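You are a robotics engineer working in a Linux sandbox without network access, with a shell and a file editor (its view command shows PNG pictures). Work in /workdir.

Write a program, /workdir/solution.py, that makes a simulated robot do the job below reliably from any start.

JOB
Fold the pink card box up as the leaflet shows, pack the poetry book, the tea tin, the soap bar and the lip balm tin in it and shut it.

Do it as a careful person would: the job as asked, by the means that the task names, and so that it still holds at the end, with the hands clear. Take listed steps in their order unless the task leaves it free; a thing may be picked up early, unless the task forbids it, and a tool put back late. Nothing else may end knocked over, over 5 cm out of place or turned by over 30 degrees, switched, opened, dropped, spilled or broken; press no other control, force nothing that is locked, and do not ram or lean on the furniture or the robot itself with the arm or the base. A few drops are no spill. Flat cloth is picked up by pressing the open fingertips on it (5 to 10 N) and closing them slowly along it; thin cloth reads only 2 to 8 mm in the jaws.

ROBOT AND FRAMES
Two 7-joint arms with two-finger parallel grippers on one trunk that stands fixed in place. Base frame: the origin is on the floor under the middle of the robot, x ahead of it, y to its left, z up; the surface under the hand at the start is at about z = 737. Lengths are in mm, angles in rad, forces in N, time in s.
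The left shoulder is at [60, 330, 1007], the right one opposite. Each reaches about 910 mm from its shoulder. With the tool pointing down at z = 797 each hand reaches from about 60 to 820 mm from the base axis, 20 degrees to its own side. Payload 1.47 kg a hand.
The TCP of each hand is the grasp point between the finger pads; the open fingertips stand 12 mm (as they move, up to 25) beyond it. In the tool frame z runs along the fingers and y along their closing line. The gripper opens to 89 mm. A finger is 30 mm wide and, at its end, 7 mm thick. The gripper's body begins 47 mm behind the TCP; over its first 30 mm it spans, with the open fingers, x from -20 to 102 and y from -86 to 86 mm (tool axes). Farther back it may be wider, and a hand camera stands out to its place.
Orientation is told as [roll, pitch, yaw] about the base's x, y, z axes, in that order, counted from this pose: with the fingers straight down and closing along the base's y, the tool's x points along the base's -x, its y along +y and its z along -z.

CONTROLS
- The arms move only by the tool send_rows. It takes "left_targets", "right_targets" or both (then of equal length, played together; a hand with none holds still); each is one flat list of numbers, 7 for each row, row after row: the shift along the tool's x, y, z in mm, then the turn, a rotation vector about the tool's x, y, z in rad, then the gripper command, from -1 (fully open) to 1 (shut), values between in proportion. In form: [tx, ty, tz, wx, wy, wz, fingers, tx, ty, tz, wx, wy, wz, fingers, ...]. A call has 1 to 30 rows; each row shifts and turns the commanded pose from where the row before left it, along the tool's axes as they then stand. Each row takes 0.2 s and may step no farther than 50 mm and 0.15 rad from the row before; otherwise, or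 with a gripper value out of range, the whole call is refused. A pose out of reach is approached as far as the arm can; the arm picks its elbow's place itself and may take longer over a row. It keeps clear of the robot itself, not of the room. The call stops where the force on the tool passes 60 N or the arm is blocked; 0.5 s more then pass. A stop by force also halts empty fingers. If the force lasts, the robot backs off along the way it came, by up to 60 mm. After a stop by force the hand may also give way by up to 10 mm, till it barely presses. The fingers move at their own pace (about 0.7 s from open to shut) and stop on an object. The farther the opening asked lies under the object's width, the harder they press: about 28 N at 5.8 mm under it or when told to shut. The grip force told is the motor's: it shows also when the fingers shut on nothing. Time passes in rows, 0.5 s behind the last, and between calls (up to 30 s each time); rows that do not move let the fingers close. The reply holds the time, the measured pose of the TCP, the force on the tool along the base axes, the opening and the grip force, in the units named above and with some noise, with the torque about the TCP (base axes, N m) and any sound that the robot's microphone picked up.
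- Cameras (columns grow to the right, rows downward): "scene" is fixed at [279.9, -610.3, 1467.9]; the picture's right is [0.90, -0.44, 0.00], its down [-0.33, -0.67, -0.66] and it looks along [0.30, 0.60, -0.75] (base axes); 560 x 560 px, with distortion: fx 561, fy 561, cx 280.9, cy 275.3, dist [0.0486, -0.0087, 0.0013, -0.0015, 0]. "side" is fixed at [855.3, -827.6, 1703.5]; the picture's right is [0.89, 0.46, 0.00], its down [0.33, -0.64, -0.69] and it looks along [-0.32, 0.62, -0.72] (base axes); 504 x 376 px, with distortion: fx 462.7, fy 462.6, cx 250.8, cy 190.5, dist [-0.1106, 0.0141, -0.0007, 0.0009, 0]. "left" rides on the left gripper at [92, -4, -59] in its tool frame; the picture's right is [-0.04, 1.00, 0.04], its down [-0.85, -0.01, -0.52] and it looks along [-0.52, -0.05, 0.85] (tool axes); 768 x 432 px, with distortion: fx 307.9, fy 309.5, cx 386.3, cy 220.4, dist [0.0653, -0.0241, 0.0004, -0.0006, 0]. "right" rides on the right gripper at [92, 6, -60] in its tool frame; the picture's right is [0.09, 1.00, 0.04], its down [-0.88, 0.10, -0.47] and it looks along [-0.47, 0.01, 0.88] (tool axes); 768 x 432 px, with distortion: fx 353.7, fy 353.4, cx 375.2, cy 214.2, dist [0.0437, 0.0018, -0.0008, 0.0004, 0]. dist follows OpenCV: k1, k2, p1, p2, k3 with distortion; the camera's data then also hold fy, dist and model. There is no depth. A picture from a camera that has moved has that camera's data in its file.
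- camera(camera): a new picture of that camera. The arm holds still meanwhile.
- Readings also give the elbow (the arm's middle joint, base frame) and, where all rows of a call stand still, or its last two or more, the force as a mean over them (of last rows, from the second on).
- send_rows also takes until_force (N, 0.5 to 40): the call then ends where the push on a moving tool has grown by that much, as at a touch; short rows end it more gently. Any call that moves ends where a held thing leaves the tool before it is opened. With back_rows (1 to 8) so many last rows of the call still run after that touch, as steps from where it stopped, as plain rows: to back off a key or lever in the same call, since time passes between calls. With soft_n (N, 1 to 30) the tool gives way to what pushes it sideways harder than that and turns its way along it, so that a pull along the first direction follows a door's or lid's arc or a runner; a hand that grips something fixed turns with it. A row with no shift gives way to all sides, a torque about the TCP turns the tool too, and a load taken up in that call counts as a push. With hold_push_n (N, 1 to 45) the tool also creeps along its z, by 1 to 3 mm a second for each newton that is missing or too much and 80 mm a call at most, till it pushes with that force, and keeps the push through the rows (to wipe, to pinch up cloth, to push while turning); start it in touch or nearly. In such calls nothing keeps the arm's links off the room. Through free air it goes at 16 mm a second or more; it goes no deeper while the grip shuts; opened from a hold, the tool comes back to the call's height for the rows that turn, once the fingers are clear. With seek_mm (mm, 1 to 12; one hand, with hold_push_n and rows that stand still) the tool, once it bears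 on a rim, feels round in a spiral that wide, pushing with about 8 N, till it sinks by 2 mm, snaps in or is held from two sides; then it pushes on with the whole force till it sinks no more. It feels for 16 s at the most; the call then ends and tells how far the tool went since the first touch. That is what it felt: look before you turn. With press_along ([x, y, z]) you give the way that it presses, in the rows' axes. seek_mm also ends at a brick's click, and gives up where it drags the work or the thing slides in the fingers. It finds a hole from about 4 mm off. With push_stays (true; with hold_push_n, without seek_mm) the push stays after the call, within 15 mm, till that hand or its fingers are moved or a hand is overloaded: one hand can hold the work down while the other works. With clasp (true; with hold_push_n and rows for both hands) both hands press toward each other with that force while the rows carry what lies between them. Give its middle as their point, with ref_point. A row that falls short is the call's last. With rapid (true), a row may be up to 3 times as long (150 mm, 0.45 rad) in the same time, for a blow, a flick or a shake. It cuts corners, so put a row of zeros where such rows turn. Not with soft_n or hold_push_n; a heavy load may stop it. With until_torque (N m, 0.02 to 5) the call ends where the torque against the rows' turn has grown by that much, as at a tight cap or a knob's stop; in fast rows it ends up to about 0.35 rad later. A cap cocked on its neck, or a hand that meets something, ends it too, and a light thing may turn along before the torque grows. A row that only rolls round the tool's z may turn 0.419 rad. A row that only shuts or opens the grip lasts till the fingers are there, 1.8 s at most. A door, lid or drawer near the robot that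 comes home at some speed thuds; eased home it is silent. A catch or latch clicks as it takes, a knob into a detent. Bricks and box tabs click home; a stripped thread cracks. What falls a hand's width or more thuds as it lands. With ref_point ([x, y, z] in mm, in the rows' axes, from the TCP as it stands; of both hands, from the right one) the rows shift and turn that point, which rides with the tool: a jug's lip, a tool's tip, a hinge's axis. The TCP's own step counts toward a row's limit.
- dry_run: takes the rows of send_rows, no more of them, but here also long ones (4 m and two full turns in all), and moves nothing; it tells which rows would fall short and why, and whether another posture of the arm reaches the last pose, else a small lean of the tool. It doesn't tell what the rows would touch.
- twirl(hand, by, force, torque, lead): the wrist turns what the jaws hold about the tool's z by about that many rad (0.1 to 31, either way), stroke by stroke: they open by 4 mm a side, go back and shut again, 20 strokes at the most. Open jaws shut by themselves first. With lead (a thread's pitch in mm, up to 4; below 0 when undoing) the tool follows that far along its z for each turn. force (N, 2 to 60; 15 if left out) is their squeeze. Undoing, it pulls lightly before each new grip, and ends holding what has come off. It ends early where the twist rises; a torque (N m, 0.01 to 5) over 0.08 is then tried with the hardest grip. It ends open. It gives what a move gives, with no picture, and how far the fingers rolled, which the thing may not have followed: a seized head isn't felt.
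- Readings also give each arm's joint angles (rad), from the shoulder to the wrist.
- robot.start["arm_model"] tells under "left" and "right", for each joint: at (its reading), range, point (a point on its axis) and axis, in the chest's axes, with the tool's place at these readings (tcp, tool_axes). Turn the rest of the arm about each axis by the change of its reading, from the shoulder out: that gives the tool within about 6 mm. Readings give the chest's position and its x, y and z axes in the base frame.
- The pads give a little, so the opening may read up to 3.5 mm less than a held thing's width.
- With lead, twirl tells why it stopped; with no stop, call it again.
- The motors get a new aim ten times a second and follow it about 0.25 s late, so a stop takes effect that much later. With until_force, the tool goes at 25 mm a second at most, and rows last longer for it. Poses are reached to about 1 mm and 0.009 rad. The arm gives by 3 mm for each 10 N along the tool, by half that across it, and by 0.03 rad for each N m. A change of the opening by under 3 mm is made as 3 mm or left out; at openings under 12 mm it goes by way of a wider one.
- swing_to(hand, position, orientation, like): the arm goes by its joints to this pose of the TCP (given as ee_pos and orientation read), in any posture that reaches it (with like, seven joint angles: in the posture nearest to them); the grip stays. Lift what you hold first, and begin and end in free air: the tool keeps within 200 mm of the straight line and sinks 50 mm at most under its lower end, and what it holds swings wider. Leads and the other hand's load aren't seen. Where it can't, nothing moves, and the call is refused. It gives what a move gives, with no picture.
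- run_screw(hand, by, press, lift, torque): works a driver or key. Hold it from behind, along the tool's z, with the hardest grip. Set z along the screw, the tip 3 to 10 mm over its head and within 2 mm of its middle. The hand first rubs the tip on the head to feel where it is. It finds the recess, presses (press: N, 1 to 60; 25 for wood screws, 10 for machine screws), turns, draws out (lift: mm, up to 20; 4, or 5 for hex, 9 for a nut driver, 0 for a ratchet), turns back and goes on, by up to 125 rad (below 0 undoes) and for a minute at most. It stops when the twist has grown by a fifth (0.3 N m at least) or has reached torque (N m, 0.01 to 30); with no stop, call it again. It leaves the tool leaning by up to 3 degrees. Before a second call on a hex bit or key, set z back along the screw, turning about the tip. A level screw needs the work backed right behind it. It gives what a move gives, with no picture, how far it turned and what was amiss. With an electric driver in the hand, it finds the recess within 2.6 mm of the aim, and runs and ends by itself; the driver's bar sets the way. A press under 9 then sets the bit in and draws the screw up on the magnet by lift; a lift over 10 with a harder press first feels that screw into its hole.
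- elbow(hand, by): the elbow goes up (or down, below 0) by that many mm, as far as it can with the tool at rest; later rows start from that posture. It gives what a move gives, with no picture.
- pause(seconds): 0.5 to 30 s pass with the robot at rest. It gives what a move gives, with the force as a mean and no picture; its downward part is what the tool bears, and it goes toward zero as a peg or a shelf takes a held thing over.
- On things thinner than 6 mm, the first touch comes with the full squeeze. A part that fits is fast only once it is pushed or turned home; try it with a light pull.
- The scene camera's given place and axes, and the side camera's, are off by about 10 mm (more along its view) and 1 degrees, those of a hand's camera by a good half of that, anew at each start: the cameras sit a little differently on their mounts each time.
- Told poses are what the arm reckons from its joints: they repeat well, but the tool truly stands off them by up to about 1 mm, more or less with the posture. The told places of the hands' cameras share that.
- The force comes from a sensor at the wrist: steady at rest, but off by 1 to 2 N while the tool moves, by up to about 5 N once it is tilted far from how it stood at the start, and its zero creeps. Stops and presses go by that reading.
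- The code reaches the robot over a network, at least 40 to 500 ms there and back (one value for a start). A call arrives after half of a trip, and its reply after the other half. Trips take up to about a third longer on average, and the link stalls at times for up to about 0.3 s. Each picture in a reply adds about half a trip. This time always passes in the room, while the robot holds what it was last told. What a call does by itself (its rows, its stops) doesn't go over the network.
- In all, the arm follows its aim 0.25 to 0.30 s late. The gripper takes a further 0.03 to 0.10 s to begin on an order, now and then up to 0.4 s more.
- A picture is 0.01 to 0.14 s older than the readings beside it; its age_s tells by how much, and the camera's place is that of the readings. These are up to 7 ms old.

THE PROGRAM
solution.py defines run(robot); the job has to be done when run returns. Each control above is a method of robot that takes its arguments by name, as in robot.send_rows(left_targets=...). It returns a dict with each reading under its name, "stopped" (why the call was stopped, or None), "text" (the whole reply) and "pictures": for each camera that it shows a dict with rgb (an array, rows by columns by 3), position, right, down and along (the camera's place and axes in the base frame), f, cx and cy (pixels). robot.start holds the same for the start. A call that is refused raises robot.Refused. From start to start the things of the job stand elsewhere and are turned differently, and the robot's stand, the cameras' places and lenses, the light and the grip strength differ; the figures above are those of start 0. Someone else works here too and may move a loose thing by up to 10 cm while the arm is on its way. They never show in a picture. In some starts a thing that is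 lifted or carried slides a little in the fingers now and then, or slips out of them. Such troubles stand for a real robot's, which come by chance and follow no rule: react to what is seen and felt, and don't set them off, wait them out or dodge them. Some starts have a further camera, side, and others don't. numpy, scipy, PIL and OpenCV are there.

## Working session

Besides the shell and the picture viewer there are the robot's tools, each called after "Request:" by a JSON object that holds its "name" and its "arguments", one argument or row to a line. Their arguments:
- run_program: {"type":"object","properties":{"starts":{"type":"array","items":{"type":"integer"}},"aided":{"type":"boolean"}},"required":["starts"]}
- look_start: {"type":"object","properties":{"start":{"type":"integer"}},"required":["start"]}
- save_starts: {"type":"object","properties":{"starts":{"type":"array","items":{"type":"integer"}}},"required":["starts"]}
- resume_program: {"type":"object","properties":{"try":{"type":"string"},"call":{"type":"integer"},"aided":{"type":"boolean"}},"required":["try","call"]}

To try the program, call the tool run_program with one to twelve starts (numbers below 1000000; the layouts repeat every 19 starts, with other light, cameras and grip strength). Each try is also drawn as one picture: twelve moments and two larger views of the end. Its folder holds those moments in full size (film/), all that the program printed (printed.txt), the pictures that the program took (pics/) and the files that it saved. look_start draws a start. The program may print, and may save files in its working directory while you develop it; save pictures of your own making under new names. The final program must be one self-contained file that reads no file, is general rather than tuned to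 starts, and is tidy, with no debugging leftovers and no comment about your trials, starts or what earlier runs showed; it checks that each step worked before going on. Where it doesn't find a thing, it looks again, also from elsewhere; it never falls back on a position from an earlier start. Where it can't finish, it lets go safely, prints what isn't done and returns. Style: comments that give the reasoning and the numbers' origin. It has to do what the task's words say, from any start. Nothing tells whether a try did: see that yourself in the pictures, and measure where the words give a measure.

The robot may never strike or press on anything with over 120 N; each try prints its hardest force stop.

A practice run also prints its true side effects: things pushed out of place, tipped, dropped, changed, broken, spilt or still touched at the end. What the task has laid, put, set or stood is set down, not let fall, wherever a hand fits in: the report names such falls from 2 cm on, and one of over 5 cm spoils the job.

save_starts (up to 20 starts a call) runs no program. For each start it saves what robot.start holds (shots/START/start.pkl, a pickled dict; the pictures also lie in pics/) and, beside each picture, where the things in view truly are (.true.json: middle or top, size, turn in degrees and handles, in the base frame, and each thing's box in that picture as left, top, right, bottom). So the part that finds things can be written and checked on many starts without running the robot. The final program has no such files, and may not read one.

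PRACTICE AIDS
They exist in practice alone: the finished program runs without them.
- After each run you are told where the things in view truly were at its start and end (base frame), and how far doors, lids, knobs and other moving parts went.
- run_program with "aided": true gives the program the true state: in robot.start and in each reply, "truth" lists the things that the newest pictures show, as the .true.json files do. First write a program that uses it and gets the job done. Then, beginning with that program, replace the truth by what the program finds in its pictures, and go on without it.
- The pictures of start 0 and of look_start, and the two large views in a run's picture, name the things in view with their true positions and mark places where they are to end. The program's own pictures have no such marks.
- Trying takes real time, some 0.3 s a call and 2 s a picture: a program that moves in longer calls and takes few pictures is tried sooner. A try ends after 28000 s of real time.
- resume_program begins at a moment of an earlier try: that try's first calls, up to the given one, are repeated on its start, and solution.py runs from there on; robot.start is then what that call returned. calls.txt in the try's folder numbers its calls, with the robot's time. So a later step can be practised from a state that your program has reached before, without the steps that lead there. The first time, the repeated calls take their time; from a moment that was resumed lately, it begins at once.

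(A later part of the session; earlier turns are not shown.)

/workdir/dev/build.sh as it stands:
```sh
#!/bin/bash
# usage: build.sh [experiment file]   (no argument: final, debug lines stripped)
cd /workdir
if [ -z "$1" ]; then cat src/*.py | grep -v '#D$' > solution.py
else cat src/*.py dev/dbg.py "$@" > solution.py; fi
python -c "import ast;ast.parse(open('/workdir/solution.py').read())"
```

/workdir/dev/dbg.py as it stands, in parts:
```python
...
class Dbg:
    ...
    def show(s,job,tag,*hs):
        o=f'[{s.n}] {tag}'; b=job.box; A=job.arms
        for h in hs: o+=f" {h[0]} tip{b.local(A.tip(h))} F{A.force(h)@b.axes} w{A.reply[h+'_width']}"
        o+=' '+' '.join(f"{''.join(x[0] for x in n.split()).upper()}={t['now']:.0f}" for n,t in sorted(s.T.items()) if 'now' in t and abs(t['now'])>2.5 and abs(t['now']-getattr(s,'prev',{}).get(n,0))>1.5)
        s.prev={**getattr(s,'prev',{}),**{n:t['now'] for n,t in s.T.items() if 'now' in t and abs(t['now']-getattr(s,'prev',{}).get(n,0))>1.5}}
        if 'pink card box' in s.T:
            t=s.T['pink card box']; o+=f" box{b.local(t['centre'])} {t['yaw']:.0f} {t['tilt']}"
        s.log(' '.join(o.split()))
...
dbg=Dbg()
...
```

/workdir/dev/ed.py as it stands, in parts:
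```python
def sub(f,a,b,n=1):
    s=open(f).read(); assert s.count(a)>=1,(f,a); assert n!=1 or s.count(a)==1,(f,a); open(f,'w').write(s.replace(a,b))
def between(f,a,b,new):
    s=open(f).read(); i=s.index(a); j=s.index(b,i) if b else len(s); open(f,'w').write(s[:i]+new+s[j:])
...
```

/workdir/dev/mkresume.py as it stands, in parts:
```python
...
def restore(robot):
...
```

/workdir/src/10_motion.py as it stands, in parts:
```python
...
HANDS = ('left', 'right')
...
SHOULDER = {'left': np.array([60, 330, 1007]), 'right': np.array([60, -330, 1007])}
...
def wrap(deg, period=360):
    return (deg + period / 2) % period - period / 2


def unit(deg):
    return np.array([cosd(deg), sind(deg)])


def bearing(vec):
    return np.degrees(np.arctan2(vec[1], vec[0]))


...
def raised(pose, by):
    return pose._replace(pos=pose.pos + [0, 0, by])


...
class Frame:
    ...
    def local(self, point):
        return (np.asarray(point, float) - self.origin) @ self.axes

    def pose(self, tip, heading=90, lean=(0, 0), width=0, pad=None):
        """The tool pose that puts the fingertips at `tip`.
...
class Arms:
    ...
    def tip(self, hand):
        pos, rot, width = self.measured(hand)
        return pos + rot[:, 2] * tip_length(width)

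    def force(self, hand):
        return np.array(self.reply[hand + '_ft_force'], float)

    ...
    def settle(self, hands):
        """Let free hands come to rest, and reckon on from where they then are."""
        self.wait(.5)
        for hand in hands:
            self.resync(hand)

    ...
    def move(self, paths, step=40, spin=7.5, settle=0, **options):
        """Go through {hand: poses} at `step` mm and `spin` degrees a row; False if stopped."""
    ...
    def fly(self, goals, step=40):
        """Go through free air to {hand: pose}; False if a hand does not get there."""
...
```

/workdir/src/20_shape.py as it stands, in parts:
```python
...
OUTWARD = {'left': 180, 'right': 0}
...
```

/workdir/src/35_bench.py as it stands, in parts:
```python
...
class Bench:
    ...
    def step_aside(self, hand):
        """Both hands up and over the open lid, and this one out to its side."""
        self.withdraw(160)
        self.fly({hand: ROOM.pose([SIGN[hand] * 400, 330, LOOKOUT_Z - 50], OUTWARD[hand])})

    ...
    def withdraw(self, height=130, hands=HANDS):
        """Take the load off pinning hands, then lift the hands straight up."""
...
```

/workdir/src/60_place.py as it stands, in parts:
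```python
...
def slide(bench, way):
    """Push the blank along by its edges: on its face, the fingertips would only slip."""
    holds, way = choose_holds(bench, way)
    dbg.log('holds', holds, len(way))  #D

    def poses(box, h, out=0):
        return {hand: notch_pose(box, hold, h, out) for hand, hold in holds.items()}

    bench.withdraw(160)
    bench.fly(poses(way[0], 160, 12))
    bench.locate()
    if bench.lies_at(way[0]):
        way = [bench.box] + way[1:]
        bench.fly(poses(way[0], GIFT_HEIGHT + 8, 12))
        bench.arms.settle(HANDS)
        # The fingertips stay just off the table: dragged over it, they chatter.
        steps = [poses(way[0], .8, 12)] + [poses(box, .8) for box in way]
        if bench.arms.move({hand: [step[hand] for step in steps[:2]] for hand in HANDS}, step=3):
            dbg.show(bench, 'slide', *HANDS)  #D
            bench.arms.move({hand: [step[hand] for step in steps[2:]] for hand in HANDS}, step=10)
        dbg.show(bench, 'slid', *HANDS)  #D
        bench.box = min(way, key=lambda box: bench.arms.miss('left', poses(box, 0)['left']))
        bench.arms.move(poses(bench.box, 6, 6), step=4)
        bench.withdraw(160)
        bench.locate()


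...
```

```bash
cd /workdir && cut -c1-220 runs/059_start1086/log.txt | head -80
```

```text
  [1] elbow right -152 z1234 j[ 1.5 -0.9 -0.5  2.3 -0.4  1.6 -2. ] 2.5
  [2] TEXT right hand out of reach, approached as far as the arm can: row 1
  [2] elbow right -56 z1259 j[ 1.  -0.7 -0.2  2.3 -0.1  1.5 -2.3] 4.0
survey 1.0
  fly miss {'left': 2.4}
heights {'left': np.float64(741.9649160429575), 'right': np.float64(741.7648796902739)}
[22] seen v01 1.00 err[-0.2 0.5] -0.2
goal [460.  -50.  741.9] -94 right
way [(array([594.4, -75.8]), -86), (array([460. , -56.1]), -86), (array([460., -50.]), -94), (array([460., -50.]), -94)] 15
holds {'left': Hold(notch=(137.5, 109, 25), side=-1, heading=0), 'right': Hold(notch=(137.5, 109, 25), side=1, heading=180)} 29
[25] seen v02 1.00 err[-0.1 0.5] -0.2
[28] slide l tip[-137.5 108.9 1.3] F[0. 0.2 0.1] w0.0 r tip[137.5 109.4 0.4] F[-0.1 0.1 0.1] w0.0 box[ 0.1 -0.5 1.1] -86 0
[30] slid l tip[-158.1 -4.4 1.1] F[-3.8 -0.8 1.6] w0.0 r tip[114.6 -42.5 3.1] F[-0.8 0.9 5. ] w0.0 box[ 7.1 -15. 1.1] -83 0
[34] seen v03 1.00 err[-0.5 1.1] 0.1
way [(array([581.1, -84.4]), -83), (array([460.2, -58.5]), -83), (array([460., -50.]), -94), (array([460., -50.]), -94)] 0
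pick soap bar right 29 0 [ 557.1 -270. ]
  fly miss {'left': 3.0}
[40] gift soap bar h0 v04 [180.9 -47.9] 22 [54.4 35.8] true[180.9 -47.9 9.1] 22 [55.0, 34.0] 0
[43] gripped 35.8 r tip[180. -47.7 4.1] F[-0.3 0.2 0.4] w34.1 box[ 0.5 -1.1 1.1] -83 0
park soap bar [ 552. -291.] 1.1746729461888705
[46] lowered 0.1 r tip[200.7 -55.4 4. ] F[-0.3 -0.1 0.5] w34.1 box[ 0.5 -1.1 1.1] -83 0
pick poetry book right 358 0 [ 644.1 -253.3]
  fly miss {'right': 1.5}
[55] gift poetry book h0 v05 [179.8 41.6] -10 [59. 40.3] true[179.4 41. 8.1] -9 [59.0, 39.0] 0
[58] gripped 40.3 r tip[178.8 41.2 4.5] F[-0.2 0.2 0.4] w39.3 box[ 0.5 -1.1 1.1] -83 0
park poetry book [ 648. -282.] 1.3825597431632417
[61] lowered 0.5 r tip[204.1 40.1 4.4] F[-0.1 -0.4 0.6] w38.7 box[ 0.5 -1.1 1.1] -83 0
holds {'left': Hold(notch=(137.5, 109, 25), side=-1, heading=0), 'right': Hold(notch=(137.5, 109, 25), side=1, heading=180)} 29
  fly miss {'right': 1.5}
[69] seen v06 1.00 err[-0.3 1.1] 0.1
[72] slide l tip[-137.1 108.6 1.1] F[-0.5 0.2 -0.5] w0.0 r tip[136.9 109.1 0. ] F[-0.3 0.1 0.4] w0.0 box[ 0.3 -1.1 1.1] -83 0
[74] slid l tip[-161.2 17.7 2.7] F[-0.7 -0.8 3.6] w0.0 r tip[104.8 -36.1 2.9] F[-0.5 1.2 4.2] w0.0 box[-2.2 -4.8 1.1] -84 0
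[78] seen v07 1.00 err[0.2 0.4] 0.0
way [(array([576.4, -83.2]), -84), (array([460.2, -57.8]), -84), (array([460., -50.]), -94), (array([460., -50.]), -94)] 0
holds {'left': Hold(notch=(137.5, 109, 25), side=-1, heading=0), 'right': Hold(notch=(137.5, 109, 25), side=1, heading=180)} 29
  fly miss {'right': 1.7}
[83] seen v08 1.00 err[0.3 0.3] -0.0
[86] slide l tip[-136.1 109. 0.3] F[-0.2 0.1 -0.2] w0.0 r tip[138.2 109.9 1.9] F[-0.1 0.1 0. ] w0.0 box[-0.3 -0.3 1.1] -84 0
[88] slid l tip[-161.3 20.3 0. ] F[-2.6 0.5 0. ] w0.0 r tip[109.2 -29.3 2.8] F[-0.7 0.2 4.2] w0.0 box[ 5.8 -9. 1.1] -80 0
  fly miss {'left': 1.6, 'right': 1.7}
[94] seen v09 1.00 err[-0. 0.7] -0.1
way [(array([568.7, -90.9]), -80), (array([460.5, -60.1]), -80), (array([460., -50.]), -94), (array([460., -50.]), -94)] 0
holds {'left': Hold(notch=(137.5, 109, 25), side=-1, heading=0), 'right': Hold(notch=(137.5, 109, 25), side=1, heading=180)} 29
[97] seen v10 1.00 err[0.2 0.7] -0.1
[100] slide l tip[-137. 109.3 0.9] F[-0.1 -0.1 0. ] w0.0 r tip[137.3 108.5 0.5] F[-0.1 0. 0.3] w0.0 box[-0.2 -0.7 1.1] -80 0
[102] slid l tip[-165.7 37.2 0.4] F[-0.2 -0.1 -0.2] w0.0 r tip[101.9 -26.3 3.2] F[-0.4 0.8 3.5] w0.0 box[ 0.7 -6.9 1.1] -80 0
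  fly miss {'right': 1.7}
[108] seen v11 1.00 err[0. 1.] 0.0
way [(array([563. , -92.9]), -80), (array([460.6, -60.5]), -80), (array([460., -50.]), -94), (array([460., -50.]), -94)] 0
holds {'left': Hold(notch=(137.5, 109, 25), side=-1, heading=0), 'right': Hold(notch=(137.5, 109, 25), side=1, heading=180)} 29
[111] seen v12 1.00 err[-0. 1.] -0.0
[114] slide l tip[-137.9 107.9 0.4] F[-0.3 -0. -0.2] w0.0 r tip[137.6 109.8 0. ] F[-0.2 0. 0.4] w0.0 box[ 0. -1. 1.1] -80 0
[116] slid l tip[-166.6 44.2 2.9] F[-1.5 -1.2 5.6] w0.0 r tip[ 96.7 -19.6 3. ] F[-0.4 1.4 4.3] w0.0 box[-43.2 -37.9 1.1] -89 0
  fly miss {'right': 1.5}
[122] seen v13 1.00 err[-0.2 0.3] -0.1
way [(array([518.3, -56.8]), -89), (array([459.9, -53.8]), -89), (array([460., -50.]), -94), (array([460., -50.]), -94)] 0
holds {'left': Hold(notch=(137.5, 109, 25), side=-1, heading=0), 'right': Hold(notch=(137.5, 109, 25), side=1, heading=180)} 29
  fly miss {'left': 1.6}
[127] seen v14 1.00 err[-0.2 0.6] -0.2
[130] slide l tip[-137.3 108.7 0.6] F[-0.2 0.1 -0.2] w0.0 r tip[137.5 109.1 0.8] F[-0.1 -0.1 0.2] w0.0 box[ 0.2 -0.6 1.1] -89 0
[132] slid l tip[-135.3 63.3 2.7] F[-1.3 -0.6 4.5] w0.0 r tip[137.4 38.4 3. ] F[-0.6 0.6 3.7] w0.0 box[ 1.2 -1.6 1.1] -89 0
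[136] seen v15 1.00 err[-0.6 -0. ] 0.0
way [(array([516.9, -57.4]), -89), (array([459.9, -54.1]), -89), (array([460., -50.]), -94), (array([460., -50.]), -94)] 0
holds {'left': Hold(notch=(137.5, 109, 25), side=-1, heading=0), 'right': Hold(notch=(137.5, 109, 25), side=1, heading=180)} 29
  fly miss {'left': 1.6}
[141] seen v16 1.00 err[-0.7 0.1] -0.0
[144] slide l tip[-137.8 108.9 0. ] F[-0.3 0.1 -0.3] w0.0 r tip[137.8 108.8 0.2] F[-0.5 0. 0.3] w0.0 box[ 0.7 -0.1 1.1] -89 0
[146] slid l tip[-134.8 64. 3. ] F[-0.8 -1.1 3.5] w0.0 r tip[139.1 41.1 3. ] F[-0.7 1.2 4.3] w0.0 box[ 0.6 -5.1 1.1] -88 0
[150] seen v17 1.00 err[0.1 0.3] -0.0
way [(array([512.3, -58.1]), -88), (array([459.9, -54.2]), -88), (array([460., -50.]), -94), (array([460., -50.]), -94)] 0
holds {'left': Hold(notch=(137.5, 109, 25), side=-1, heading=0), 'right': Hold(notch=(137.5, 109, 25), side=1, heading=180)} 29
  fly miss {'right': 1.7}
[155] seen v18 1.00 err[0.2 0.4] -0.0
[158] slide l tip[-138. 109.5 0.7] F[-0.3 0.1 -0.2] w0.0 r tip[137.3 109.6 0.1] F[-0.3 0. 0.1] w0.0 box[-0.2 -0.4 1.1] -88 0
[160] slid l tip[-135.3 71.2 2.8] F[-1. -0.7 3.8] w0.0 r tip[137.2 44.3 3. ] F[-0.2 1.2 3.9] w0.0 box[ 0.7 -4.4 1.1] -88 0
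[164] seen v19 1.00 err[-0.4 0.7] -0.1
way [(array([508.7, -58.5]), -88), (array([459.9, -54.4]), -88), (array([460., -50.]), -94), (array([460., -50.]), -94)] 0
holds {'left': Hold(notch=(137.5, 109, 25), side=-1, heading=0), 'right': Hold(notch=(137.5, 109, 25), side=1, heading=180)} 29
  fly miss {'right': 1.7}
[169] seen v20 1.00 err[-0.4 0.8] -0.1
```

```bash
cd /workdir && ls runs/057_start1076 | head -8; ls runs/057_start1076/*.py; grep -n "def slide" -A26 runs/057_start1076/solution.py; grep -h "slide \|slid \|holds\|TEXT stopped" runs/057_start1076/log.txt runs/057_start1078/log.txt | cut -c1-260 | head -30
```

```text
calls.txt
film
film.png
log.txt
m127.pkl
m153.pkl
m175.pkl
m197.pkl
runs/057_start1076/solution.py
1565:def slide(bench, way):
1566-    """Push the blank along by its edges: on its face, the fingertips would only slip."""
1567-    holds, way = choose_holds(bench, way)
1568-    dbg.log('holds', holds, len(way))  #D
1569-
1570-    def poses(box, h, out=0):
1571-        return {hand: notch_pose(box, hold, h, out) for hand, hold in holds.items()}
1572-
1573-    bench.withdraw(160)
1574-    bench.fly(poses(way[0], 160, 12))
1575-    bench.locate()
1576-    if bench.lies_at(way[0]):
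1577-        way = [bench.box] + way[1:]
1578-        bench.fly(poses(way[0], GIFT_HEIGHT + 8, 12))
1579-        # Aimed 2 mm under the table's top, the fingertips skim it with about 5 N.
1580-        steps = [poses(way[0], -2, 12)] + [poses(box, -2) for box in way]
1581-        if bench.arms.move({hand: [step[hand] for step in steps[:2]] for hand in HANDS}, step=3):
1582-            dbg.show(bench, 'slide', *HANDS)  #D
1583-            bench.arms.move({hand: [step[hand] for step in steps[2:]] for hand in HANDS}, step=10)
1584-        dbg.show(bench, 'slid', *HANDS)  #D
1585-        bench.box = min(way, key=lambda box: bench.arms.miss('left', poses(box, 0)['left']))
1586-        bench.arms.move(poses(bench.box, 6, 6), step=4)
1587-        bench.withdraw(160)
1588-        bench.locate()
1589-
1590-
1591-def lay_out(bench):
holds {'left': Hold(notch=(137.5, 109, 25), side=-1, heading=0), 'right': Hold(notch=(120, -115, -45), side=1, heading=180)} 29
[51] slide l tip[-137.8 109.7 -0.2] F[-1.2 1.2 2.7] w0.0 r tip[ 120.3 -115. 0.1] F[ 1.7 -2.1 3.9] w0.0 box[ 0.3 -0.6 1.6] -40 0
[53] slid l tip[-170.2 124. -0. ] F[-2.1 -0.7 3.7] w0.0 r tip[-132.6 -216.9 -2.1] F[ 0. -0.4 -0.3] w0.0 box[-139.8 -45.3 1.6] -81 0
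holds {'left': Hold(notch=(120, -115, -45), side=-1, heading=0), 'right': Hold(notch=(137.5, 109, 25), side=1, heading=180)} 29
  [66] TEXT stopped in row 13 (left hand): the force on the tool passed its limit at 60 N (the readings are from after the stop); the commanded pose is now the measured one
[66] slid l tip[-126.8 -121.3 -0.1] F[0.3 0.3 0.7] w0.0 r tip[147.2 113.9 0.1] F[-0.2 -0.3 1.1] w0.0 box[-0.6 -0.6 1.6] -81 0
holds {'left': Hold(notch=(120, -115, -45), side=-1, heading=0), 'right': Hold(notch=(137.5, 109, 25), side=1, heading=180)} 29
  [75] TEXT stopped in row 14 (left hand): the force on the tool passed its limit at 60 N (the readings are from after the stop); the commanded pose is now the measured one
[75] slid l tip[-121.1 -116.4 0. ] F[-0.1 0.6 0.6] w0.0 r tip[139.2 110.9 0.3] F[ 0.1 -0. -0.2] w0.0 box[-0.8 -0.5 1.6] -81 0
holds {'left': Hold(notch=(120, -115, -45), side=-1, heading=0), 'right': Hold(notch=(137.5, 109, 25), side=1, heading=180)} 29
  [86] TEXT stopped in row 14 (left hand): the force on the tool passed its limit at 60 N (the readings are from after the stop); the commanded pose is now the measured one
[86] slid l tip[-124.5 -119.9 -0.1] F[0.1 0.1 0.6] w0.0 r tip[145. 112.6 0.3] F[ 0.6 -0.8 0.5] w0.0 box[-0.5 -0.7 1.6] -81 0
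holds {'left': Hold(notch=(120, -115, -45), side=-1, heading=0), 'right': Hold(notch=(137.5, 109, 25), side=1, heading=180)} 29
  [95] TEXT stopped in row 15 (left hand): the force on the tool passed its limit at 60 N (the readings are from after the stop); the commanded pose is now the measured one
[95] slid l tip[-123.3 -117.7 0. ] F[ 0. -0.4 1.8] w0.0 r tip[143. 112.4 0. ] F[ 0.5 -1. 1. ] w0.0 box[-0.7 -0.6 1.6] -81 0
holds {'left': Hold(notch=(120, -115, -45), side=-1, heading=0), 'right': Hold(notch=(137.5, 109, 25), side=1, heading=180)} 29
[104] slide l tip[-119.9 -114.8 0. ] F[-2. -1.6 7.5] w0.0 r tip[138. 110.3 0. ] F[2.2 0.1 4. ] w0.0 box[-0.7 -0.6 1.6] -81 0
[105] slid l tip[-121.5 -116.6 0. ] F[ 2.9 -2.5 6.4] w0.0 r tip[138.1 101.2 -0.3] F[-0.4 1. 3.5] w0.0 box[-0.3 -4.7 1.6] -82 0
holds {'left': Hold(notch=(120, -115, -45), side=-1, heading=0), 'right': Hold(notch=(137.5, 109, 25), side=1, heading=180)} 29
  [20] TEXT stopped in row 14 (left hand): the force on the tool passed its limit at 60 N (the readings are from after the stop); the commanded pose is now the measured one
[20] slid l tip[-121.1 -115.1 0. ] F[ 0.1 -0.1 0.3] w0.0 r tip[137.8 109.4 0. ] F[-0.3 -0.3 1. ] w0.0 box[1.3 0.1 1.1] -95 0
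holds {'left': Hold(notch=(120, -115, -45), side=-1, heading=0), 'right': Hold(notch=(137.5, 109, 25), side=1, heading=180)} 29
[31] slide l tip[-120.8 -115.3 -0.1] F[-4.1 -3.3 9.8] w0.0 r tip[136.9 109.1 -0.2] F[ 1. -0.7 3.3] w0.0 box[ 0. -0.1 1.1] -95 0
[32] slid l tip[-112.6 -157.5 0.1] F[-4.1 1.6 7.9] w0.0 r tip[111.6 96.9 0. ] F[ 1.1 -2.3 4.3] w0.0 box[ -9.7 -26.1 1.1] -88 0
```

```bash
cd /workdir && for d in runs/059_* runs/057_*; do echo $d $(grep -c "\] slid " $d/log.txt) $(grep heights $d/log.txt | grep -o "[0-9][0-9][0-9]\.[0-9]"); grep -h "\] slid " $d/log.txt | cut -c1-150 | head -4; done | grep -v "^$" | head -70
```

```text
runs/059_start1084 3 740.5 740.3
[62] slid l tip[235.2 79.5 0.8] F[-0.4 -0.2 -0.1] w0.0 r tip[-85. -35.8 2.3] F[-1.1 1.1 4.1] w0.0 box[73. 27.5 1.5] 169 0
[77] slid l tip[ 96.4 -136.7 1.5] F[-0.2 -0. -0.1] w0.0 r tip[ 0. 191.4 1. ] F[ 0.1 0.5 -0.3] w0.0 box[37.5 22.6 1.5] -128 0
[96] slid l tip[ -10.3 -130. 0.4] F[-0.6 -0.1 0.1] w0.0 r tip[ 79.9 198.7 -0.1] F[ 0.7 -0.2 0.1] w0.0 box[24.1 30.2 1.5] -94 0
runs/059_start1085 4 749.7 750.1
[32] slid l tip[ -75.6 -139.1 3. ] F[ 2.2 -1.1 5.5] w0.0 r tip[201.9 58. 1.2] F[0.1 0.4 0.2] w0.0 box[21.7 -5.8 1. ] -77 0
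[46] slid l tip[-92.2 92.5 3.3] F[-1.4 -3.8 6.8] w0.0 r tip[ 137.2 -159.2 -0.1] F[ 0. 0.5 -0.2] w0.0 box[12.2 -3.3 1. ] -78 0
[57] slid l tip[-104.4 97.5 0.9] F[ 0.3 -0.5 0.7] w0.0 r tip[ 127.1 -155.8 0.2] F[0. 0.6 0.1] w0.0 box[ 20.8 -22.4 1. ] -83 0
[72] slid l tip[-121.7 -118.3 1.1] F[ 0.5 -0.3 0.7] w0.0 r tip[139.2 101.7 2.8] F[-0.4 2.6 2.9] w0.0 box[ 0.6 -1.3 1. ] -83 0
runs/059_start1086 10 741.9 741.7
[30] slid l tip[-158.1 -4.4 1.1] F[-3.8 -0.8 1.6] w0.0 r tip[114.6 -42.5 3.1] F[-0.8 0.9 5. ] w0.0 box[ 7.1 -15. 1.1] -83 0
[74] slid l tip[-161.2 17.7 2.7] F[-0.7 -0.8 3.6] w0.0 r tip[104.8 -36.1 2.9] F[-0.5 1.2 4.2] w0.0 box[-2.2 -4.8 1.1] -84 0
[88] slid l tip[-161.3 20.3 0. ] F[-2.6 0.5 0. ] w0.0 r tip[109.2 -29.3 2.8] F[-0.7 0.2 4.2] w0.0 box[ 5.8 -9. 1.1] -80 0
[102] slid l tip[-165.7 37.2 0.4] F[-0.2 -0.1 -0.2] w0.0 r tip[101.9 -26.3 3.2] F[-0.4 0.8 3.5] w0.0 box[ 0.7 -6.9 1.1] -80 0
runs/059_start1089 6 731.5 731.5
[29] slid l tip[240. 70.1 1.6] F[ 0. 0.1 -0.3] w0.0 r tip[-88.6 -25.1 2.8] F[-1.8 2.4 5.6] w0.0 box[63.1 -6. 1.4] 134 0
[40] slid l tip[ 81.4 200.1 2.8] F[ 2.4 -1.3 5.8] w0.0 r tip[-135.3 28.9 3. ] F[-0.3 2.7 5.1] w0.0 box[20.1 8.2 1.4] 160 0
[55] slid l tip[201.6 -22.6 2.7] F[-1.7 -2.9 6.7] w0.0 r tip[-133.4 37.3 3. ] F[-0. 2.5 4.9] w0.0 box[24.7 8.9 1.4] -176 0
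[69] slid l tip[ 119.6 -139.7 0.2] F[0. 0.1 0.1] w0.0 r tip[ 30. 191. 1.] F[0.9 0.4 1.6] w0.0 box[64.4 21.2 1.4] -114 0
runs/059_start1091 6 739.4 739.8
[62] slid l tip[-155.3 128.3 2.6] F[-2.8 -1.8 4.9] w0.0 r tip[-120.9 -212.6 0.9] F[ 0.2 -0.5 0.1] w0.0 box[-49.7 -26.2 1.3] -55 0
[83] slid l tip[-135. 127.5 2.8] F[-2.8 -1.6 4.6] w0.0 r tip[101.9 -13.4 2.7] F[1.1 2.1 4.7] w0.0 box[-14.9 -36.4 1.3] -65 0
[95] slid l tip[-147.7 139.3 0.7] F[-0.5 -0.2 -0.4] w0.0 r tip[109.2 45.9 2.6] F[0.4 1.6 4.7] w0.0 box[-45. -7.4 1.3] -81 0
[110] slid l tip[-138.5 -111.7 2.4] F[ 1.7 -1.7 2.8] w0.0 r tip[133.1 92.7 2.9] F[-0.1 1.6 3.3] w0.0 box[-2.7 -2.8 1.3] -83 0
runs/059_start1095 4 734.8 734.3
[59] slid l tip[-153.7 124.1 2.3] F[-2. -0.3 5.6] w0.0 r tip[-118.6 -217.1 1.2] F[-0.1 -0.5 0.3] w0.0 box[-115.5 -45.6 1.4] -85 0
[70] slid l tip[-120.3 -131.5 0.8] F[-0.2 -0.4 0.2] w0.0 r tip[130.4 99.9 0.2] F[ 0.5 -0.4 0.6] w0.0 box[-4. -8.7 1.4] -84 0
[81] slid l tip[-117.1 -121.2 0.7] F[-0.2 -0.4 0.1] w0.0 r tip[135.5 108.7 1.5] F[ 0.3 -0.1 0.2] w0.0 box[ 0.7 -1.1 1.4] -84 0
[94] slid l tip[-117.3 -122.3 0.1] F[ 0.1 -0.5 0.3] w0.0 r tip[135.2 106.4 1. ] F[-0. -0.1 0.3] w0.0 box[ 0.4 -2. 1.4] -84 0
runs/059_start1097 3 731.8 731.9
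[30] slid l tip[-114.6 -160.3 0.5] F[-0.2 -0.5 0.1] w0.0 r tip[111.3 96.5 2.6] F[ 0.9 -0.1 3.3] w0.0 box[-10.6 -21.2 1.1] -90 0
[43] slid l tip[-115.3 -129.9 1.5] F[-0.2 -0. 0. ] w0.0 r tip[131. 106.6 1.2] F[0.4 0. 0.4] w0.0 box[-1.4 -4.8 1.1] -89 0
[54] slid l tip[-117.4 -124.1 0.3] F[-0.6 -0.2 0. ] w0.0 r tip[133.5 107.5 1.2] F[0. 0.2 0.6] w0.0 box[-1.3 -1.7 1.1] -89 0
runs/059_start1101 5 747.4 747.4
[40] slid l tip[242.4 -37. 0.9] F[-0.1 -0.3 0.2] w0.0 r tip[-95.6 8.4 3.1] F[-0.4 1.1 4.5] w0.0 box[ 33.1 -44.5 1.5] 168 0
[51] slid l tip[219.5 -8.5 2.7] F[-0.4 -1.3 5.5] w0.0 r tip[-116.4 54.6 2.9] F[-0.1 1.3 4.4] w0.0 box[42.9 22.7 1.5] -166 0
[65] slid l tip[ 103.6 -134.4 0.1] F[0. 0.2 0.3] w0.0 r tip[ 11.8 194.1 1.4] F[0.3 0. 0.9] w0.0 box[47. 25.6 1.5] -103 0
[78] slid l tip[-171.3 51.5 2.8] F[0.1 0.9 4.5] w0.0 r tip[ 86.3 142.1 0.3] F[ 0.1 0. -0.3] w0.0 box[-10.1 -1.5 1.5] -85 0
runs/057_start1064 1
[23] slid l tip[-179.9 -6.8 -0.6] F[-4.6 -5.2 11. ] w0.0 r tip[ 89.4 -58.2 0.2] F[-0.4 3.1 5. ] w0.0 box[ -61.2 -142. 1.8] -91 0
runs/057_start1067 2
[66] slid l tip[-295.5 -25.7 0.1] F[0. 0.4 3. ] w0.0 r tip[-21.9 -19.2 -0.5] F[ 2.5 -1.8 4.2] w0.0 box[-158.6 -124.6 -1.6] -87 0
[78] slid l tip[-142.3 91.4 -1.5] F[0. 0.2 0.1] w0.0 r tip[132. 103.8 -0.6] F[ 2.3 -2.8 6.1] w0.0 box[ -0.2 -11. -1.6] -85 0
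runs/057_start1071 4
[55] slid l tip[225.7 -45.9 -0.8] F[-0.3 -2.3 3.9] w0.0 r tip[-108.2 25.7 0.2] F[1.1 4.6 7.1] w0.0 box[62.3 -5.1 1. ] -171 0
[66] slid l tip[ 87.5 -134.7 -0.6] F[-1.6 -0.9 4.8] w0.0 r tip[ 4.3 197.4 -0.4] F[ 4.8 -0. 7.4] w0.0 box[35.4 27.2 1. ] -108 0
[76] slid l tip[ -78.1 -144.2 -0.9] F[-3.3 1.1 6.1] w0.0 r tip[114.9 137.5 -0.2] F[ 1.6 -1.9 3.3] w0.0 box[8.2 1.1 1. ] -96 0
[89] slid l tip[-120.7 -123.3 -0.8] F[-1.6 2.1 3.9] w0.0 r tip[132.1 105.7 -0.2] F[ 2.9 -2.6 6.2] w0.0 box[-2. -2.6 1. ] -96 0
runs/057_start1072 2
[52] slid l tip[-157.7 128.9 0.4] F[-6.9 -2.2 12.3] w0.0 r tip[-122.3 -211.6 -1.3] F[ 0.5 -0.1 -0.2] w0.0 box[-129. -41.4 1.1] -84 0
[67] slid l tip[-119.6 -117.7 0.4] F[ 2.8 -2.3 6. ] w0.0 r tip[140. 99.4 0. ] F[-0.1 1.1 2.7] w0.0 box[ 1.4 -6.3 1.1] -85 0
runs/057_start1076 6
[53] slid l tip[-170.2 124. -0. ] F[-2.1 -0.7 3.7] w0.0 r tip[-132.6 -216.9 -2.1] F[ 0. -0.4 -0.3] w0.0 box[-139.8 -45.3 1.6] -81 0
[66] slid l tip[-126.8 -121.3 -0.1] F[0.3 0.3 0.7] w0.0 r tip[147.2 113.9 0.1] F[-0.2 -0.3 1.1] w0.0 box[-0.6 -0.6 1.6] -81 0
[75] slid l tip[-121.1 -116.4 0. ] F[-0.1 0.6 0.6] w0.0 r tip[139.2 110.9 0.3] F[ 0.1 -0. -0.2] w0.0 box[-0.8 -0.5 1.6] -81 0
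[86] slid l tip[-124.5 -119.9 -0.1] F[0.1 0.1 0.6] w0.0 r tip[145. 112.6 0.3] F[ 0.6 -0.8 0.5] w0.0 box[-0.5 -0.7 1.6] -81 0
runs/057_start1077 1
[38] slid l tip[-197.3 69.9 -0.9] F[-0.8 -0.4 -0.1] w0.0 r tip[ 45.9 -51.8 0.2] F[0.3 3.2 5.3] w0.0 box[-124.1 -89.4 0.1] -86 0
runs/057_start1078 2
[20] slid l tip[-121.1 -115.1 0. ] F[ 0.1 -0.1 0.3] w0.0 r tip[137.8 109.4 0. ] F[-0.3 -0.3 1. ] w0.0 box[1.3 0.1 1.1] -95 0
[32] slid l tip[-112.6 -157.5 0.1] F[-4.1 1.6 7.9] w0.0 r tip[111.6 96.9 0. ] F[ 1.1 -2.3 4.3] w0.0 box[ -9.7 -26.1 1.1] -88 0
runs/057_start1081 2
[21] slid l tip[-151.1 44.5 0.1] F[-4.9 -4.6 11.5] w0.0 r tip[116.9 -12.4 0.9] F[0.4 2.1 5.4] w0.0 box[-36.5 -92.1 2.1] -87 0
[31] slid l tip[-139.2 114.8 0.3] F[-0.6 -3.6 6.6] w0.0 r tip[134.6 109.5 1. ] F[-0.1 1.8 2.5] w0.0 box[-1.1 2.3 2.1] -87 0
```

```bash
cd /workdir && cat dev/mkresume.py && tail -3 runs/057_start1078/calls.txt | cut -c1-150 && ls runs/057_start1078/m*.pkl | tail -20 && grep -l "passed its limit" runs/04[4-9]_*/log.txt runs/05*/log.txt; grep -h "passed its limit" -B1 runs/04[4-9]_*/log.txt runs/051*/log.txt | cut -c1-160
```

```text
"""mkresume.py m-file [step words...] -> dev/resume.py (runs the steps from that mark on; only those containing one of the words, if given)"""
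import sys,base64
b=base64.b64encode(__import__('zlib').compress(open(sys.argv[1],'rb').read())).decode()
open('/workdir/dev/resume.py','w').write(f'''
def restore(robot):
    import base64,zlib
    m=pickle.loads(zlib.decompress(base64.b64decode("{b}")))
    dbg.model=m['model']; dbg.lead=m['lead']; b=Bench(robot)
    for h,c in m['cams'].items(): b.cameras[h]=Camera.__new__(Camera); b.cameras[h].__dict__.update(c)
    b.box=Frame(m['box']['origin'],m['box']['yaw']); b.table=Frame([0,0,b.box.origin[2]],0); b.bends=m['bends']; b.arms.bias=m.get('bias',b.arms.bias); b.arms.clicked=m['bends'].get('inner wall',0)>80; b.taken=m['taken']
    b.gifts={{n:Gift(*g) for n,g in m['gifts'].items()}}
    b.top,b.clutter=(np.unpackbits(m[k])[:GRID[...,0].size].reshape(GRID.shape[:2])>0 for k in('top','clutter'))
    b.pins={{h:(Pose(*p),f) for h,(p,f) in m['pins'].items()}}; b.arms.aim={{h:Pose(*p) for h,p in m['aim'].items()}}
    return b,m
def run(robot):
    bench,m=restore(dbg.wrap(robot)); on=False; only={sys.argv[2:]!r}
    try:
        for what,step,*a in steps(m['lead']):
            on=on or what==m['what']
            if on and (not only or any(w in what for w in only)):
                dbg.mark(bench,what); step(bench,*a)
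    except Unfinished as e: print('Not done:',e)
    dbg.state()
''')
395 913.5 s send_rows
396 913.7 s camera
397 914.2 s camera
runs/057_start1078/m108.pkl
runs/057_start1078/m132.pkl
runs/057_start1078/m149.pkl
runs/057_start1078/m179.pkl
runs/057_start1078/m201.pkl
runs/057_start1078/m223.pkl
runs/057_start1078/m243.pkl
runs/057_start1078/m255.pkl
runs/057_start1078/m272.pkl
runs/057_start1078/m292.pkl
runs/057_start1078/m318.pkl
runs/057_start1078/m342.pkl
runs/057_start1078/m362.pkl
runs/057_start1078/m50.pkl
runs/057_start1078/m66.pkl
runs/057_start1078/m86.pkl
runs/055_start1062/log.txt
runs/057_start1072/log.txt
runs/057_start1076/log.txt
runs/057_start1078/log.txt
runs/058_start1076/log.txt
```

```bash
cd /workdir && python dev/mkresume.py runs/057_start1078/m362.pkl && cat > /tmp/e.py <<'EOF'
def run(robot):
    bench,m=restore(dbg.wrap(robot)); arms=bench.arms
    arms.settle(HANDS); bench.step_aside('right')
    T=bench.table
    for xy in (320,200),(560,220):
      for heading in -90,:
        for depth,step in (-2,3),(-.7,3),(-.7,6):
            out=[]
            for d in range(0,360,45):
                P=lambda h,r=0: T.pose([*(xy+r*unit(d)),h],heading)
                bench.withdraw(20,['left'])
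                if d==0 and depth==-2: bench.withdraw(120,['left']); bench.fly({'left':P(120)})
                bench.fly({'left':P(12,-15)}); arms.settle(['left'])
                ok=arms.move({'left':P(depth,-15)},step=2,settle=1)
                f0=arms.force('left')[2]
                ok2=ok and arms.move({'left':P(depth,15)},step=step)
                out.append(f"{d}:{f0:.0f}>{arms.force('left')[2]:.0f} h{T.local(arms.tip('left'))[2]:.1f}"+('' if ok2 else ' STOP'+str(ok)+str(arms.reply['stopped'])[-6:]))
                arms.move({'left':raised(arms.aim['left'],10)},step=5)
            print(xy,heading,depth,step,' | '.join(out))
EOF
dev/build.sh dev/resume.py /tmp/e.py
```

```text
(no output)
```

Request:
{"name": "resume_program", "arguments": {
  "try": "057_start1078",
  "call": 395,
  "aided": true
}}

```text
start 1078: the program ran to its end; ended at 1401 s after 302 calls; force stops 3, the hardest at 70 N; side effects: none; picture: runs/060_start1078/film.png
truly, at the start (base frame, mm): pink card box middle [434.0, 17.0, 733.0], turned -95.0 degrees; poetry book middle [488.0, -271.0, 740.0], turned -93.0 degrees; pink card box inside top [435.0, 17.0, 735.0], turned -95.0 degrees; tea tin middle [659.0, 208.0, 740.0], turned 95.0 degrees; soap bar middle [429.0, 266.0, 740.0], turned -145.0 degrees; lip balm tin middle [322.0, -209.0, 740.0], turned -20.0 degrees; pink card box left side middle [445.0, 145.0, 733.0], turned to 0.0 degrees (shut 90.0, open 0.0); pink card box left front ear middle [368.0, 152.0, 733.0], turned to -0.0 degrees (shut 90.0, open 0.0); pink card box left back ear middle [520.0, 138.0, 733.0], turned to 0.0 degrees (shut 90.0, open 0.0); pink card box right side middle [422.0, -110.0, 733.0], turned to 0.0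 degrees (shut 90.0, open 0.0); pink card box right back ear middle [497.0, -117.0, 733.0], turned to 0.0 degrees (shut 90.0, open 0.0); pink card box right front ear middle [345.0, -103.0, 733.0], turned to -0.0 degrees (shut 90.0, open 0.0); pink card box front wall middle [358.0, 24.0, 733.0], turned to -0.0 degrees (shut 90.0, open 0.0); pink card box wall top middle [334.0, 27.0, 733.0], turned to -0.0 degrees (shut 90.0, open 0.0); pink card box left lid wing middle [592.0, 121.0, 733.0], turned to 0.0 degrees (shut 90.0, open 0.0); pink card box inner wall middle [309.0, 29.0, 733.0], turned to -0.0 degrees (shut 90.0, open 0.0)
truly, at the end (base frame, mm): pink card box middle [405.0, 25.0, 733.0], turned -89.0 degrees; poetry book middle [412.0, 1.0, 743.0], turned -89.0 degrees; pink card box inside top [407.0, 25.0, 735.0], turned -89.0 degrees; tea tin middle [410.0, 50.0, 743.0], turned 90.0 degrees; soap bar middle [407.0, 93.0, 743.0], turned 91.0 degrees; lip balm tin middle [409.0, -44.0, 743.0], turned 50.0 degrees; pink card box left back ear middle [455.0, 108.0, 754.0], turned to 89.4 degrees (shut 90.0, open 0.0); pink card box left lid wing middle [409.0, 127.0, 761.0], turned to 92.6 degrees (shut 90.0, open 0.0); pink card box left side middle [404.0, 132.0, 755.0], turned to 90.5 degrees (shut 90.0, open 0.0); pink card box back wall middle [460.0, 26.0, 755.0], turned to 87.0 degrees (shut 90.0, open 0.0); pink card box left front ear middle [354.0, 104.0, 754.0], turned to 89.6 degrees (shut 90.0, open 0.0); pink card box lid middle [412.0, 25.0, 776.0], turned to 93.0 degrees (shut 90.0, open 0.0); pink card box lid flap middle [362.0, 25.0, 759.0], turned to 86.4 degrees (shut 90.0, open 0.0); pink card box inner wall middle [358.0, 25.0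, 754.0], turned to 84.3 degrees (shut 90.0, open 0.0); battery cover middle [343.0, -453.0, 742.0], turned -120.0 degrees; pink card box wall top middle [354.0, 25.0, 776.0], turned to 94.7 degrees (shut 90.0, open 0.0)
truly, parts that move: pink card box left side turns from 90 (shut) to 0 (open) degrees: 0 at the start, 0 to 152.5 on the way, 90.5 at the end; pink card box left front ear turns from 90 (shut) to 0 (open) degrees: -0 at the start, -51.7 to 154.2 on the way, 89.6 at the end; pink card box left back ear turns from 90 (shut) to 0 (open) degrees: 0 at the start, -51.6 to 153.7 on the way, 89.4 at the end; pink card box right side turns from 90 (shut) to 0 (open) degrees: 0 at the start, 0 to 151.4 on the way, 90.1 at the end; pink card box right back ear turns from 90 (shut) to 0 (open) degrees: 0 at the start, -47.6 to 153.6 on the way, 89.3 at the end; pink card box right front ear turns from 90 (shut) to 0 (open) degrees: -0 at the start, -47.6 to 153.7 on the way, 89.6 at the end; pink card box front wall turns from 90 (shut) to 0 (open) degrees: -0 at the start, -0 to 90.7 on the way, 89.3 at the end; pink card box wall top turns from 90 (shut) to 0 (open) degrees: -0 at the start, -0 to 98.6 on the way, 94.7 at the end
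(320, 200) -90 -2 3 0:7>9 h0.0 | 45:3>4 h0.1 | 90:4>5 h0.1 | 135:12>6 h-0.1 | 180:6>4 h0.2 | 225:7>7 h-0.1 | 270:7>10 h0.0 | 315:7>0 h-0.1 STOPTrueed one
(320, 200) -90 -0.7 3 0:3>3 h0.0 | 45:4>2 h0.1 | 90:4>3 h0.1 | 135:4>3 h0.1 | 180:3>4 h0.0 | 225:2>4 h-0.1 | 270:3>6 h-0.0 | 315:2>5 h-0.1
(320, 200) -90 -0.7 6 0:3>5 h-0.0 | 45:-0>-0 h0.3 | 90:5>3 h0.0 | 135:2>3 h-0.1 | 180:6>3 h0.0 | 225:4>3 h0.1 | 270:1>2 h-0.1 | 315:2>-0 h0.1 STOPTrueed one
(560, 220) -90 -2 3 0:4>5 h0.1 | 45:2>4 h-0.1 | 90:5>5 h0.0 | 135:4>3 h-0.1 | 180:4>3 h-0.2 | 225:5>4 h0.1 | 270:4>5 h0.1 | 315:4>5 h0.1
(560, 220) -90 -0.7 3 0:1>4 h-0.2 | 45:1>0 h-0.3 | 90:2>3 h0.0 | 135:3>2 h-0.2 | 180:2>3 h-0.1 | 225:0>-0 h-0.1 | 270:1>4 h0.0 | 315:2>3 h-0.1
(560, 220) -90 -0.7 6 0:0>3 h-0.1 | 45:2>4 h-0.2 | 90:1>-0 h0.1 | 135:3>2 h0.0 | 180:-0>-0 h0.4 | 225:3>3 h-0.2 | 270:1>0 h0.1 | 315:2>3 h-0.1
```

```bash
cd /workdir && cat > /tmp/e.py <<'EOF'
def run(robot):
    bench,m=restore(dbg.wrap(robot)); arms=bench.arms
    arms.settle(HANDS); bench.step_aside('right')
    T=bench.table
    for heading in -90,60:
      first=True
      for R in 270,320,370,420:
        xy=SHOULDER['left'][:2]+R*unit(-12)
        for depth,step in (-1.5,5),(1,5):
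            out=[]
            for d in (-40,-20,0,20,40) if depth<0 else (0,):
                P=lambda h,r=0: T.pose([*(xy+r*unit(d-12)),h],heading)
                if first: bench.withdraw(120,['left']); bench.fly({'left':P(120)}); first=False
                bench.fly({'left':P(12,-20)}); arms.settle(['left'])
                ok=arms.move({'left':P(depth,-20)},step=2,settle=1)
                f0=arms.force('left')[2]
                ok2=ok and arms.move({'left':P(depth,20)},step=step)
                out.append(f"{d}:{f0:.0f}>{arms.force('left')[2]:.0f} h{T.local(arms.tip('left'))[2]:.1f}"+('' if ok2 else ' STOP'+str(arms.reply['stopped']).split('limit at')[-1][:5]))
                arms.move({'left':raised(arms.aim['left'],12)},step=5)
            print(R,heading,depth,step,' | '.join(out))
EOF
dev/build.sh dev/resume.py /tmp/e.py
```

```text
(no output)
```

Request:
{"name": "resume_program", "arguments": {
  "try": "057_start1078",
  "call": 395,
  "aided": true
}}

```text
start 1078: the program ran to its end; ended at 1347 s after 251 calls; force stops 9, the hardest at 79 N; side effects: none; picture: runs/061_start1078/film.png
truly, at the start (base frame, mm): pink card box middle [434.0, 17.0, 733.0], turned -95.0 degrees; poetry book middle [488.0, -271.0, 740.0], turned -93.0 degrees; pink card box inside top [435.0, 17.0, 735.0], turned -95.0 degrees; tea tin middle [659.0, 208.0, 740.0], turned 95.0 degrees; soap bar middle [429.0, 266.0, 740.0], turned -145.0 degrees; lip balm tin middle [322.0, -209.0, 740.0], turned -20.0 degrees; pink card box left side middle [445.0, 145.0, 733.0], turned to 0.0 degrees (shut 90.0, open 0.0); pink card box left front ear middle [368.0, 152.0, 733.0], turned to -0.0 degrees (shut 90.0, open 0.0); pink card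 box left back ear middle [520.0, 138.0, 733.0], turned to 0.0 degrees (shut 90.0, open 0.0); pink card box right side middle [422.0, -110.0, 733.0], turned to 0.0 degrees (shut 90.0, open 0.0); pink card box right back ear middle [497.0, -117.0, 733.0], turned to 0.0 degrees (shut 90.0, open 0.0); pink card box right front ear middle [345.0, -103.0, 733.0], turned to -0.0 degrees (shut 90.0, open 0.0); pink card box front wall middle [358.0, 24.0, 733.0], turned to -0.0 degrees (shut 90.0, open 0.0); pink card box wall top middle [334.0, 27.0, 733.0], turned to -0.0 degrees (shut 90.0, open 0.0); pink card box left lid wing middle [592.0, 121.0, 733.0], turned to 0.0 degrees (shut 90.0, open 0.0); pink card box inner wall middle [309.0, 29.0, 733.0], turned to -0.0 degrees (shut 90.0, open 0.0)
truly, at the end (base frame, mm): pink card box middle [405.0, 25.0, 733.0], turned -89.0 degrees; pink card box left back ear middle [455.0, 108.0, 754.0], turned to 89.4 degrees (shut 90.0, open 0.0); pink card box left side middle [404.0, 132.0, 755.0], turned to 90.5 degrees (shut 90.0, open 0.0); pink card box left lid wing middle [409.0, 127.0, 761.0], turned to 92.6 degrees (shut 90.0, open 0.0); pink card box back wall middle [460.0, 26.0, 755.0], turned to 87.0 degrees (shut 90.0, open 0.0); pink card box lid middle [412.0, 25.0, 776.0], turned to 93.0 degrees (shut 90.0, open 0.0); pink card box lid flap middle [362.0, 25.0, 759.0], turned to 86.4 degrees (shut 90.0, open 0.0); pink card box inner wall middle [358.0, 25.0, 754.0], turned to 84.3 degrees (shut 90.0, open 0.0); pink card box wall top middle [354.0, 25.0, 776.0], turned to 94.7 degrees (shut 90.0, open 0.0); pink card box front wall middle [351.0, 25.0, 755.0], turned to 89.3 degrees (shut 90.0, open 0.0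); battery cover middle [343.0, -453.0, 742.0], turned -120.0 degrees; small bulb middle [466.0, -440.0, 756.0], turned -142.0 degrees; pink card box right lid wing middle [411.0, -76.0, 761.0], turned to 92.2 degrees (shut 90.0, open 0.0); battery middle [493.0, -475.0, 749.0], turned -142.0 degrees; pink card box right side middle [406.0, -81.0, 755.0], turned to 90.1 degrees (shut 90.0, open 0.0); battery middle [516.0, -504.0, 749.0], turned -142.0 degrees
truly, parts that move: pink card box left side turns from 90 (shut) to 0 (open) degrees: 0 at the start, 0 to 90.5 on the way, 90.5 at the end; pink card box left front ear turns from 90 (shut) to 0 (open) degrees: -0 at the start, -0 to -0 on the way, -0 at the end; pink card box left back ear turns from 90 (shut) to 0 (open) degrees: 0 at the start, 0 to 89.4 on the way, 89.4 at the end; pink card box right side turns from 90 (shut) to 0 (open) degrees: 0 at the start, 0 to 90.1 on the way, 90.1 at the end; pink card box right back ear turns from 90 (shut) to 0 (open) degrees: 0 at the start, 0 to 89.3 on the way, 89.3 at the end; pink card box right front ear turns from 90 (shut) to 0 (open) degrees: -0 at the start, -0 to -0 on the way, -0 at the end; pink card box front wall turns from 90 (shut) to 0 (open) degrees: -0 at the start, -0 to 89.3 on the way, 89.3 at the end; pink card box wall top turns from 90 (shut) to 0 (open) degrees: -0 at the start, -0 to 94.7 on the way, 94.7 at the end
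270 -90 -1.5 5 -40:6>0 h0.1 STOP 78 N | -20:6>1 h0.0 STOP 60 N | 0:4>-0 h0.1 STOP 60 N | 20:4>11 h-0.1 | 40:4>4 h0.1
270 -90 1 5 0:-0>-0 h1.4
320 -90 -1.5 5 -40:11>1 h0.2 STOP 79 N | -20:7>-0 h0.0 STOP 77 N | 0:6>7 h0.0 | 20:4>6 h0.0 | 40:12>12 h-0.1
320 -90 1 5 0:0>0 h1.0
370 -90 -1.5 5 -40:6>10 h-0.1 | -20:10>0 h-0.1 STOP 79 N | 0:3>4 h-0.3 | 20:7>5 h-0.1 | 40:6>4 h-0.1
370 -90 1 5 0:0>0 h0.4
420 -90 -1.5 5 -40:2>4 h0.0 | -20:2>4 h0.0 | 0:2>3 h0.0 | 20:2>4 h-0.1 | 40:2>4 h0.1
420 -90 1 5 0:-0>-0 h0.6
270 60 -1.5 5 -40:3>4 h0.0 | -20:3>3 h0.0 | 0:7>0 h0.1 STOP 60 N | 20:3>-0 h0.1 STOP 60 N | 40:4>2 h0.0 STOP 63 N
270 60 1 5 0:-0>-0 h0.4
320 60 -1.5 5 -40:4>4 h0.1 | -20:5>4 h0.2 | 0:3>4 h0.0 | 20:6>9 h0.2 | 40:6>7 h0.3
320 60 1 5 0:0>-0 h1.1
370 60 -1.5 5 -40:5>8 h0.1 | -20:2>4 h0.0 | 0:4>7 h-0.0 | 20:3>4 h0.1 | 40:3>4 h0.0
370 60 1 5 0:-0>-0 h1.3
420 60 -1.5 5 -40:4>7 h0.0 | -20:3>3 h0.0 | 0:4>6 h-0.2 | 20:2>4 h0.0 | 40:6>7 h-0.2
420 60 1 5 0:0>0 h0.6
```

```bash
cd /workdir
python - <<'EOF'
exec(open('/workdir/dev/ed.py').read())
sub(P,'''def slide(bench, way):
''','''def skim(hand, route):
    """The route with the fingertips pressed on the table, so that they don't ride over the card.

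    Where a folded arm pushes them away from its shoulder they would chatter, so there they hover.
    """
    for a, b in zip(route, route[1:]):
        arm, leg = (a.pos - SHOULDER[hand])[:2], (b.pos - a.pos)[:2]
        chatters = np.linalg.norm(arm) < 410 and abs(wrap(bearing(leg) - bearing(arm))) < 55
        yield from (raised(pose, .8 if chatters else -2) for pose in (a, b))


def slide(bench, way):
''')
between(P,'''        # The fingertips stay just off''','''        dbg.show(bench, 'slid\'''','''        route = [poses(way[0], 0, 12)] + [poses(box, 0) for box in way]
        paths = {hand: list(skim(hand, [pair[hand] for pair in route])) for hand in HANDS}
        if bench.arms.move({hand: path[:2] for hand, path in paths.items()}, step=3):
            dbg.show(bench, 'slide', *HANDS)  #D
            bench.arms.move({hand: path[2:] for hand, path in paths.items()}, step=8)
''')
EOF
cat dev/ed.py; sed -n '/^def slide/,/^def lay_out/p' src/60_place.py
```

```text
def sub(f,a,b,n=1):
    s=open(f).read(); assert s.count(a)>=1,(f,a); assert n!=1 or s.count(a)==1,(f,a); open(f,'w').write(s.replace(a,b))
def between(f,a,b,new):
    s=open(f).read(); i=s.index(a); j=s.index(b,i) if b else len(s); open(f,'w').write(s[:i]+new+s[j:])
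M,S,V,B,F,C,P,R=['src/'+n+'.py' for n in '10_motion 20_shape 30_vision 35_bench 40_fold 50_carry 60_place 70_run'.split()]
def slide(bench, way):
    """Push the blank along by its edges: on its face, the fingertips would only slip."""
    holds, way = choose_holds(bench, way)
    dbg.log('holds', holds, len(way))  #D

    def poses(box, h, out=0):
        return {hand: notch_pose(box, hold, h, out) for hand, hold in holds.items()}

    bench.withdraw(160)
    bench.fly(poses(way[0], 160, 12))
    bench.locate()
    if bench.lies_at(way[0]):
        way = [bench.box] + way[1:]
        bench.fly(poses(way[0], GIFT_HEIGHT + 8, 12))
        bench.arms.settle(HANDS)
        route = [poses(way[0], 0, 12)] + [poses(box, 0) for box in way]
        paths = {hand: list(skim(hand, [pair[hand] for pair in route])) for hand in HANDS}
        if bench.arms.move({hand: path[:2] for hand, path in paths.items()}, step=3):
            dbg.show(bench, 'slide', *HANDS)  #D
            bench.arms.move({hand: path[2:] for hand, path in paths.items()}, step=8)
        dbg.show(bench, 'slid', *HANDS)  #D
        bench.box = min(way, key=lambda box: bench.arms.miss('left', poses(box, 0)['left']))
        bench.arms.move(poses(bench.box, 6, 6), step=4)
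        bench.withdraw(160)
        bench.locate()


def lay_out(bench):
```

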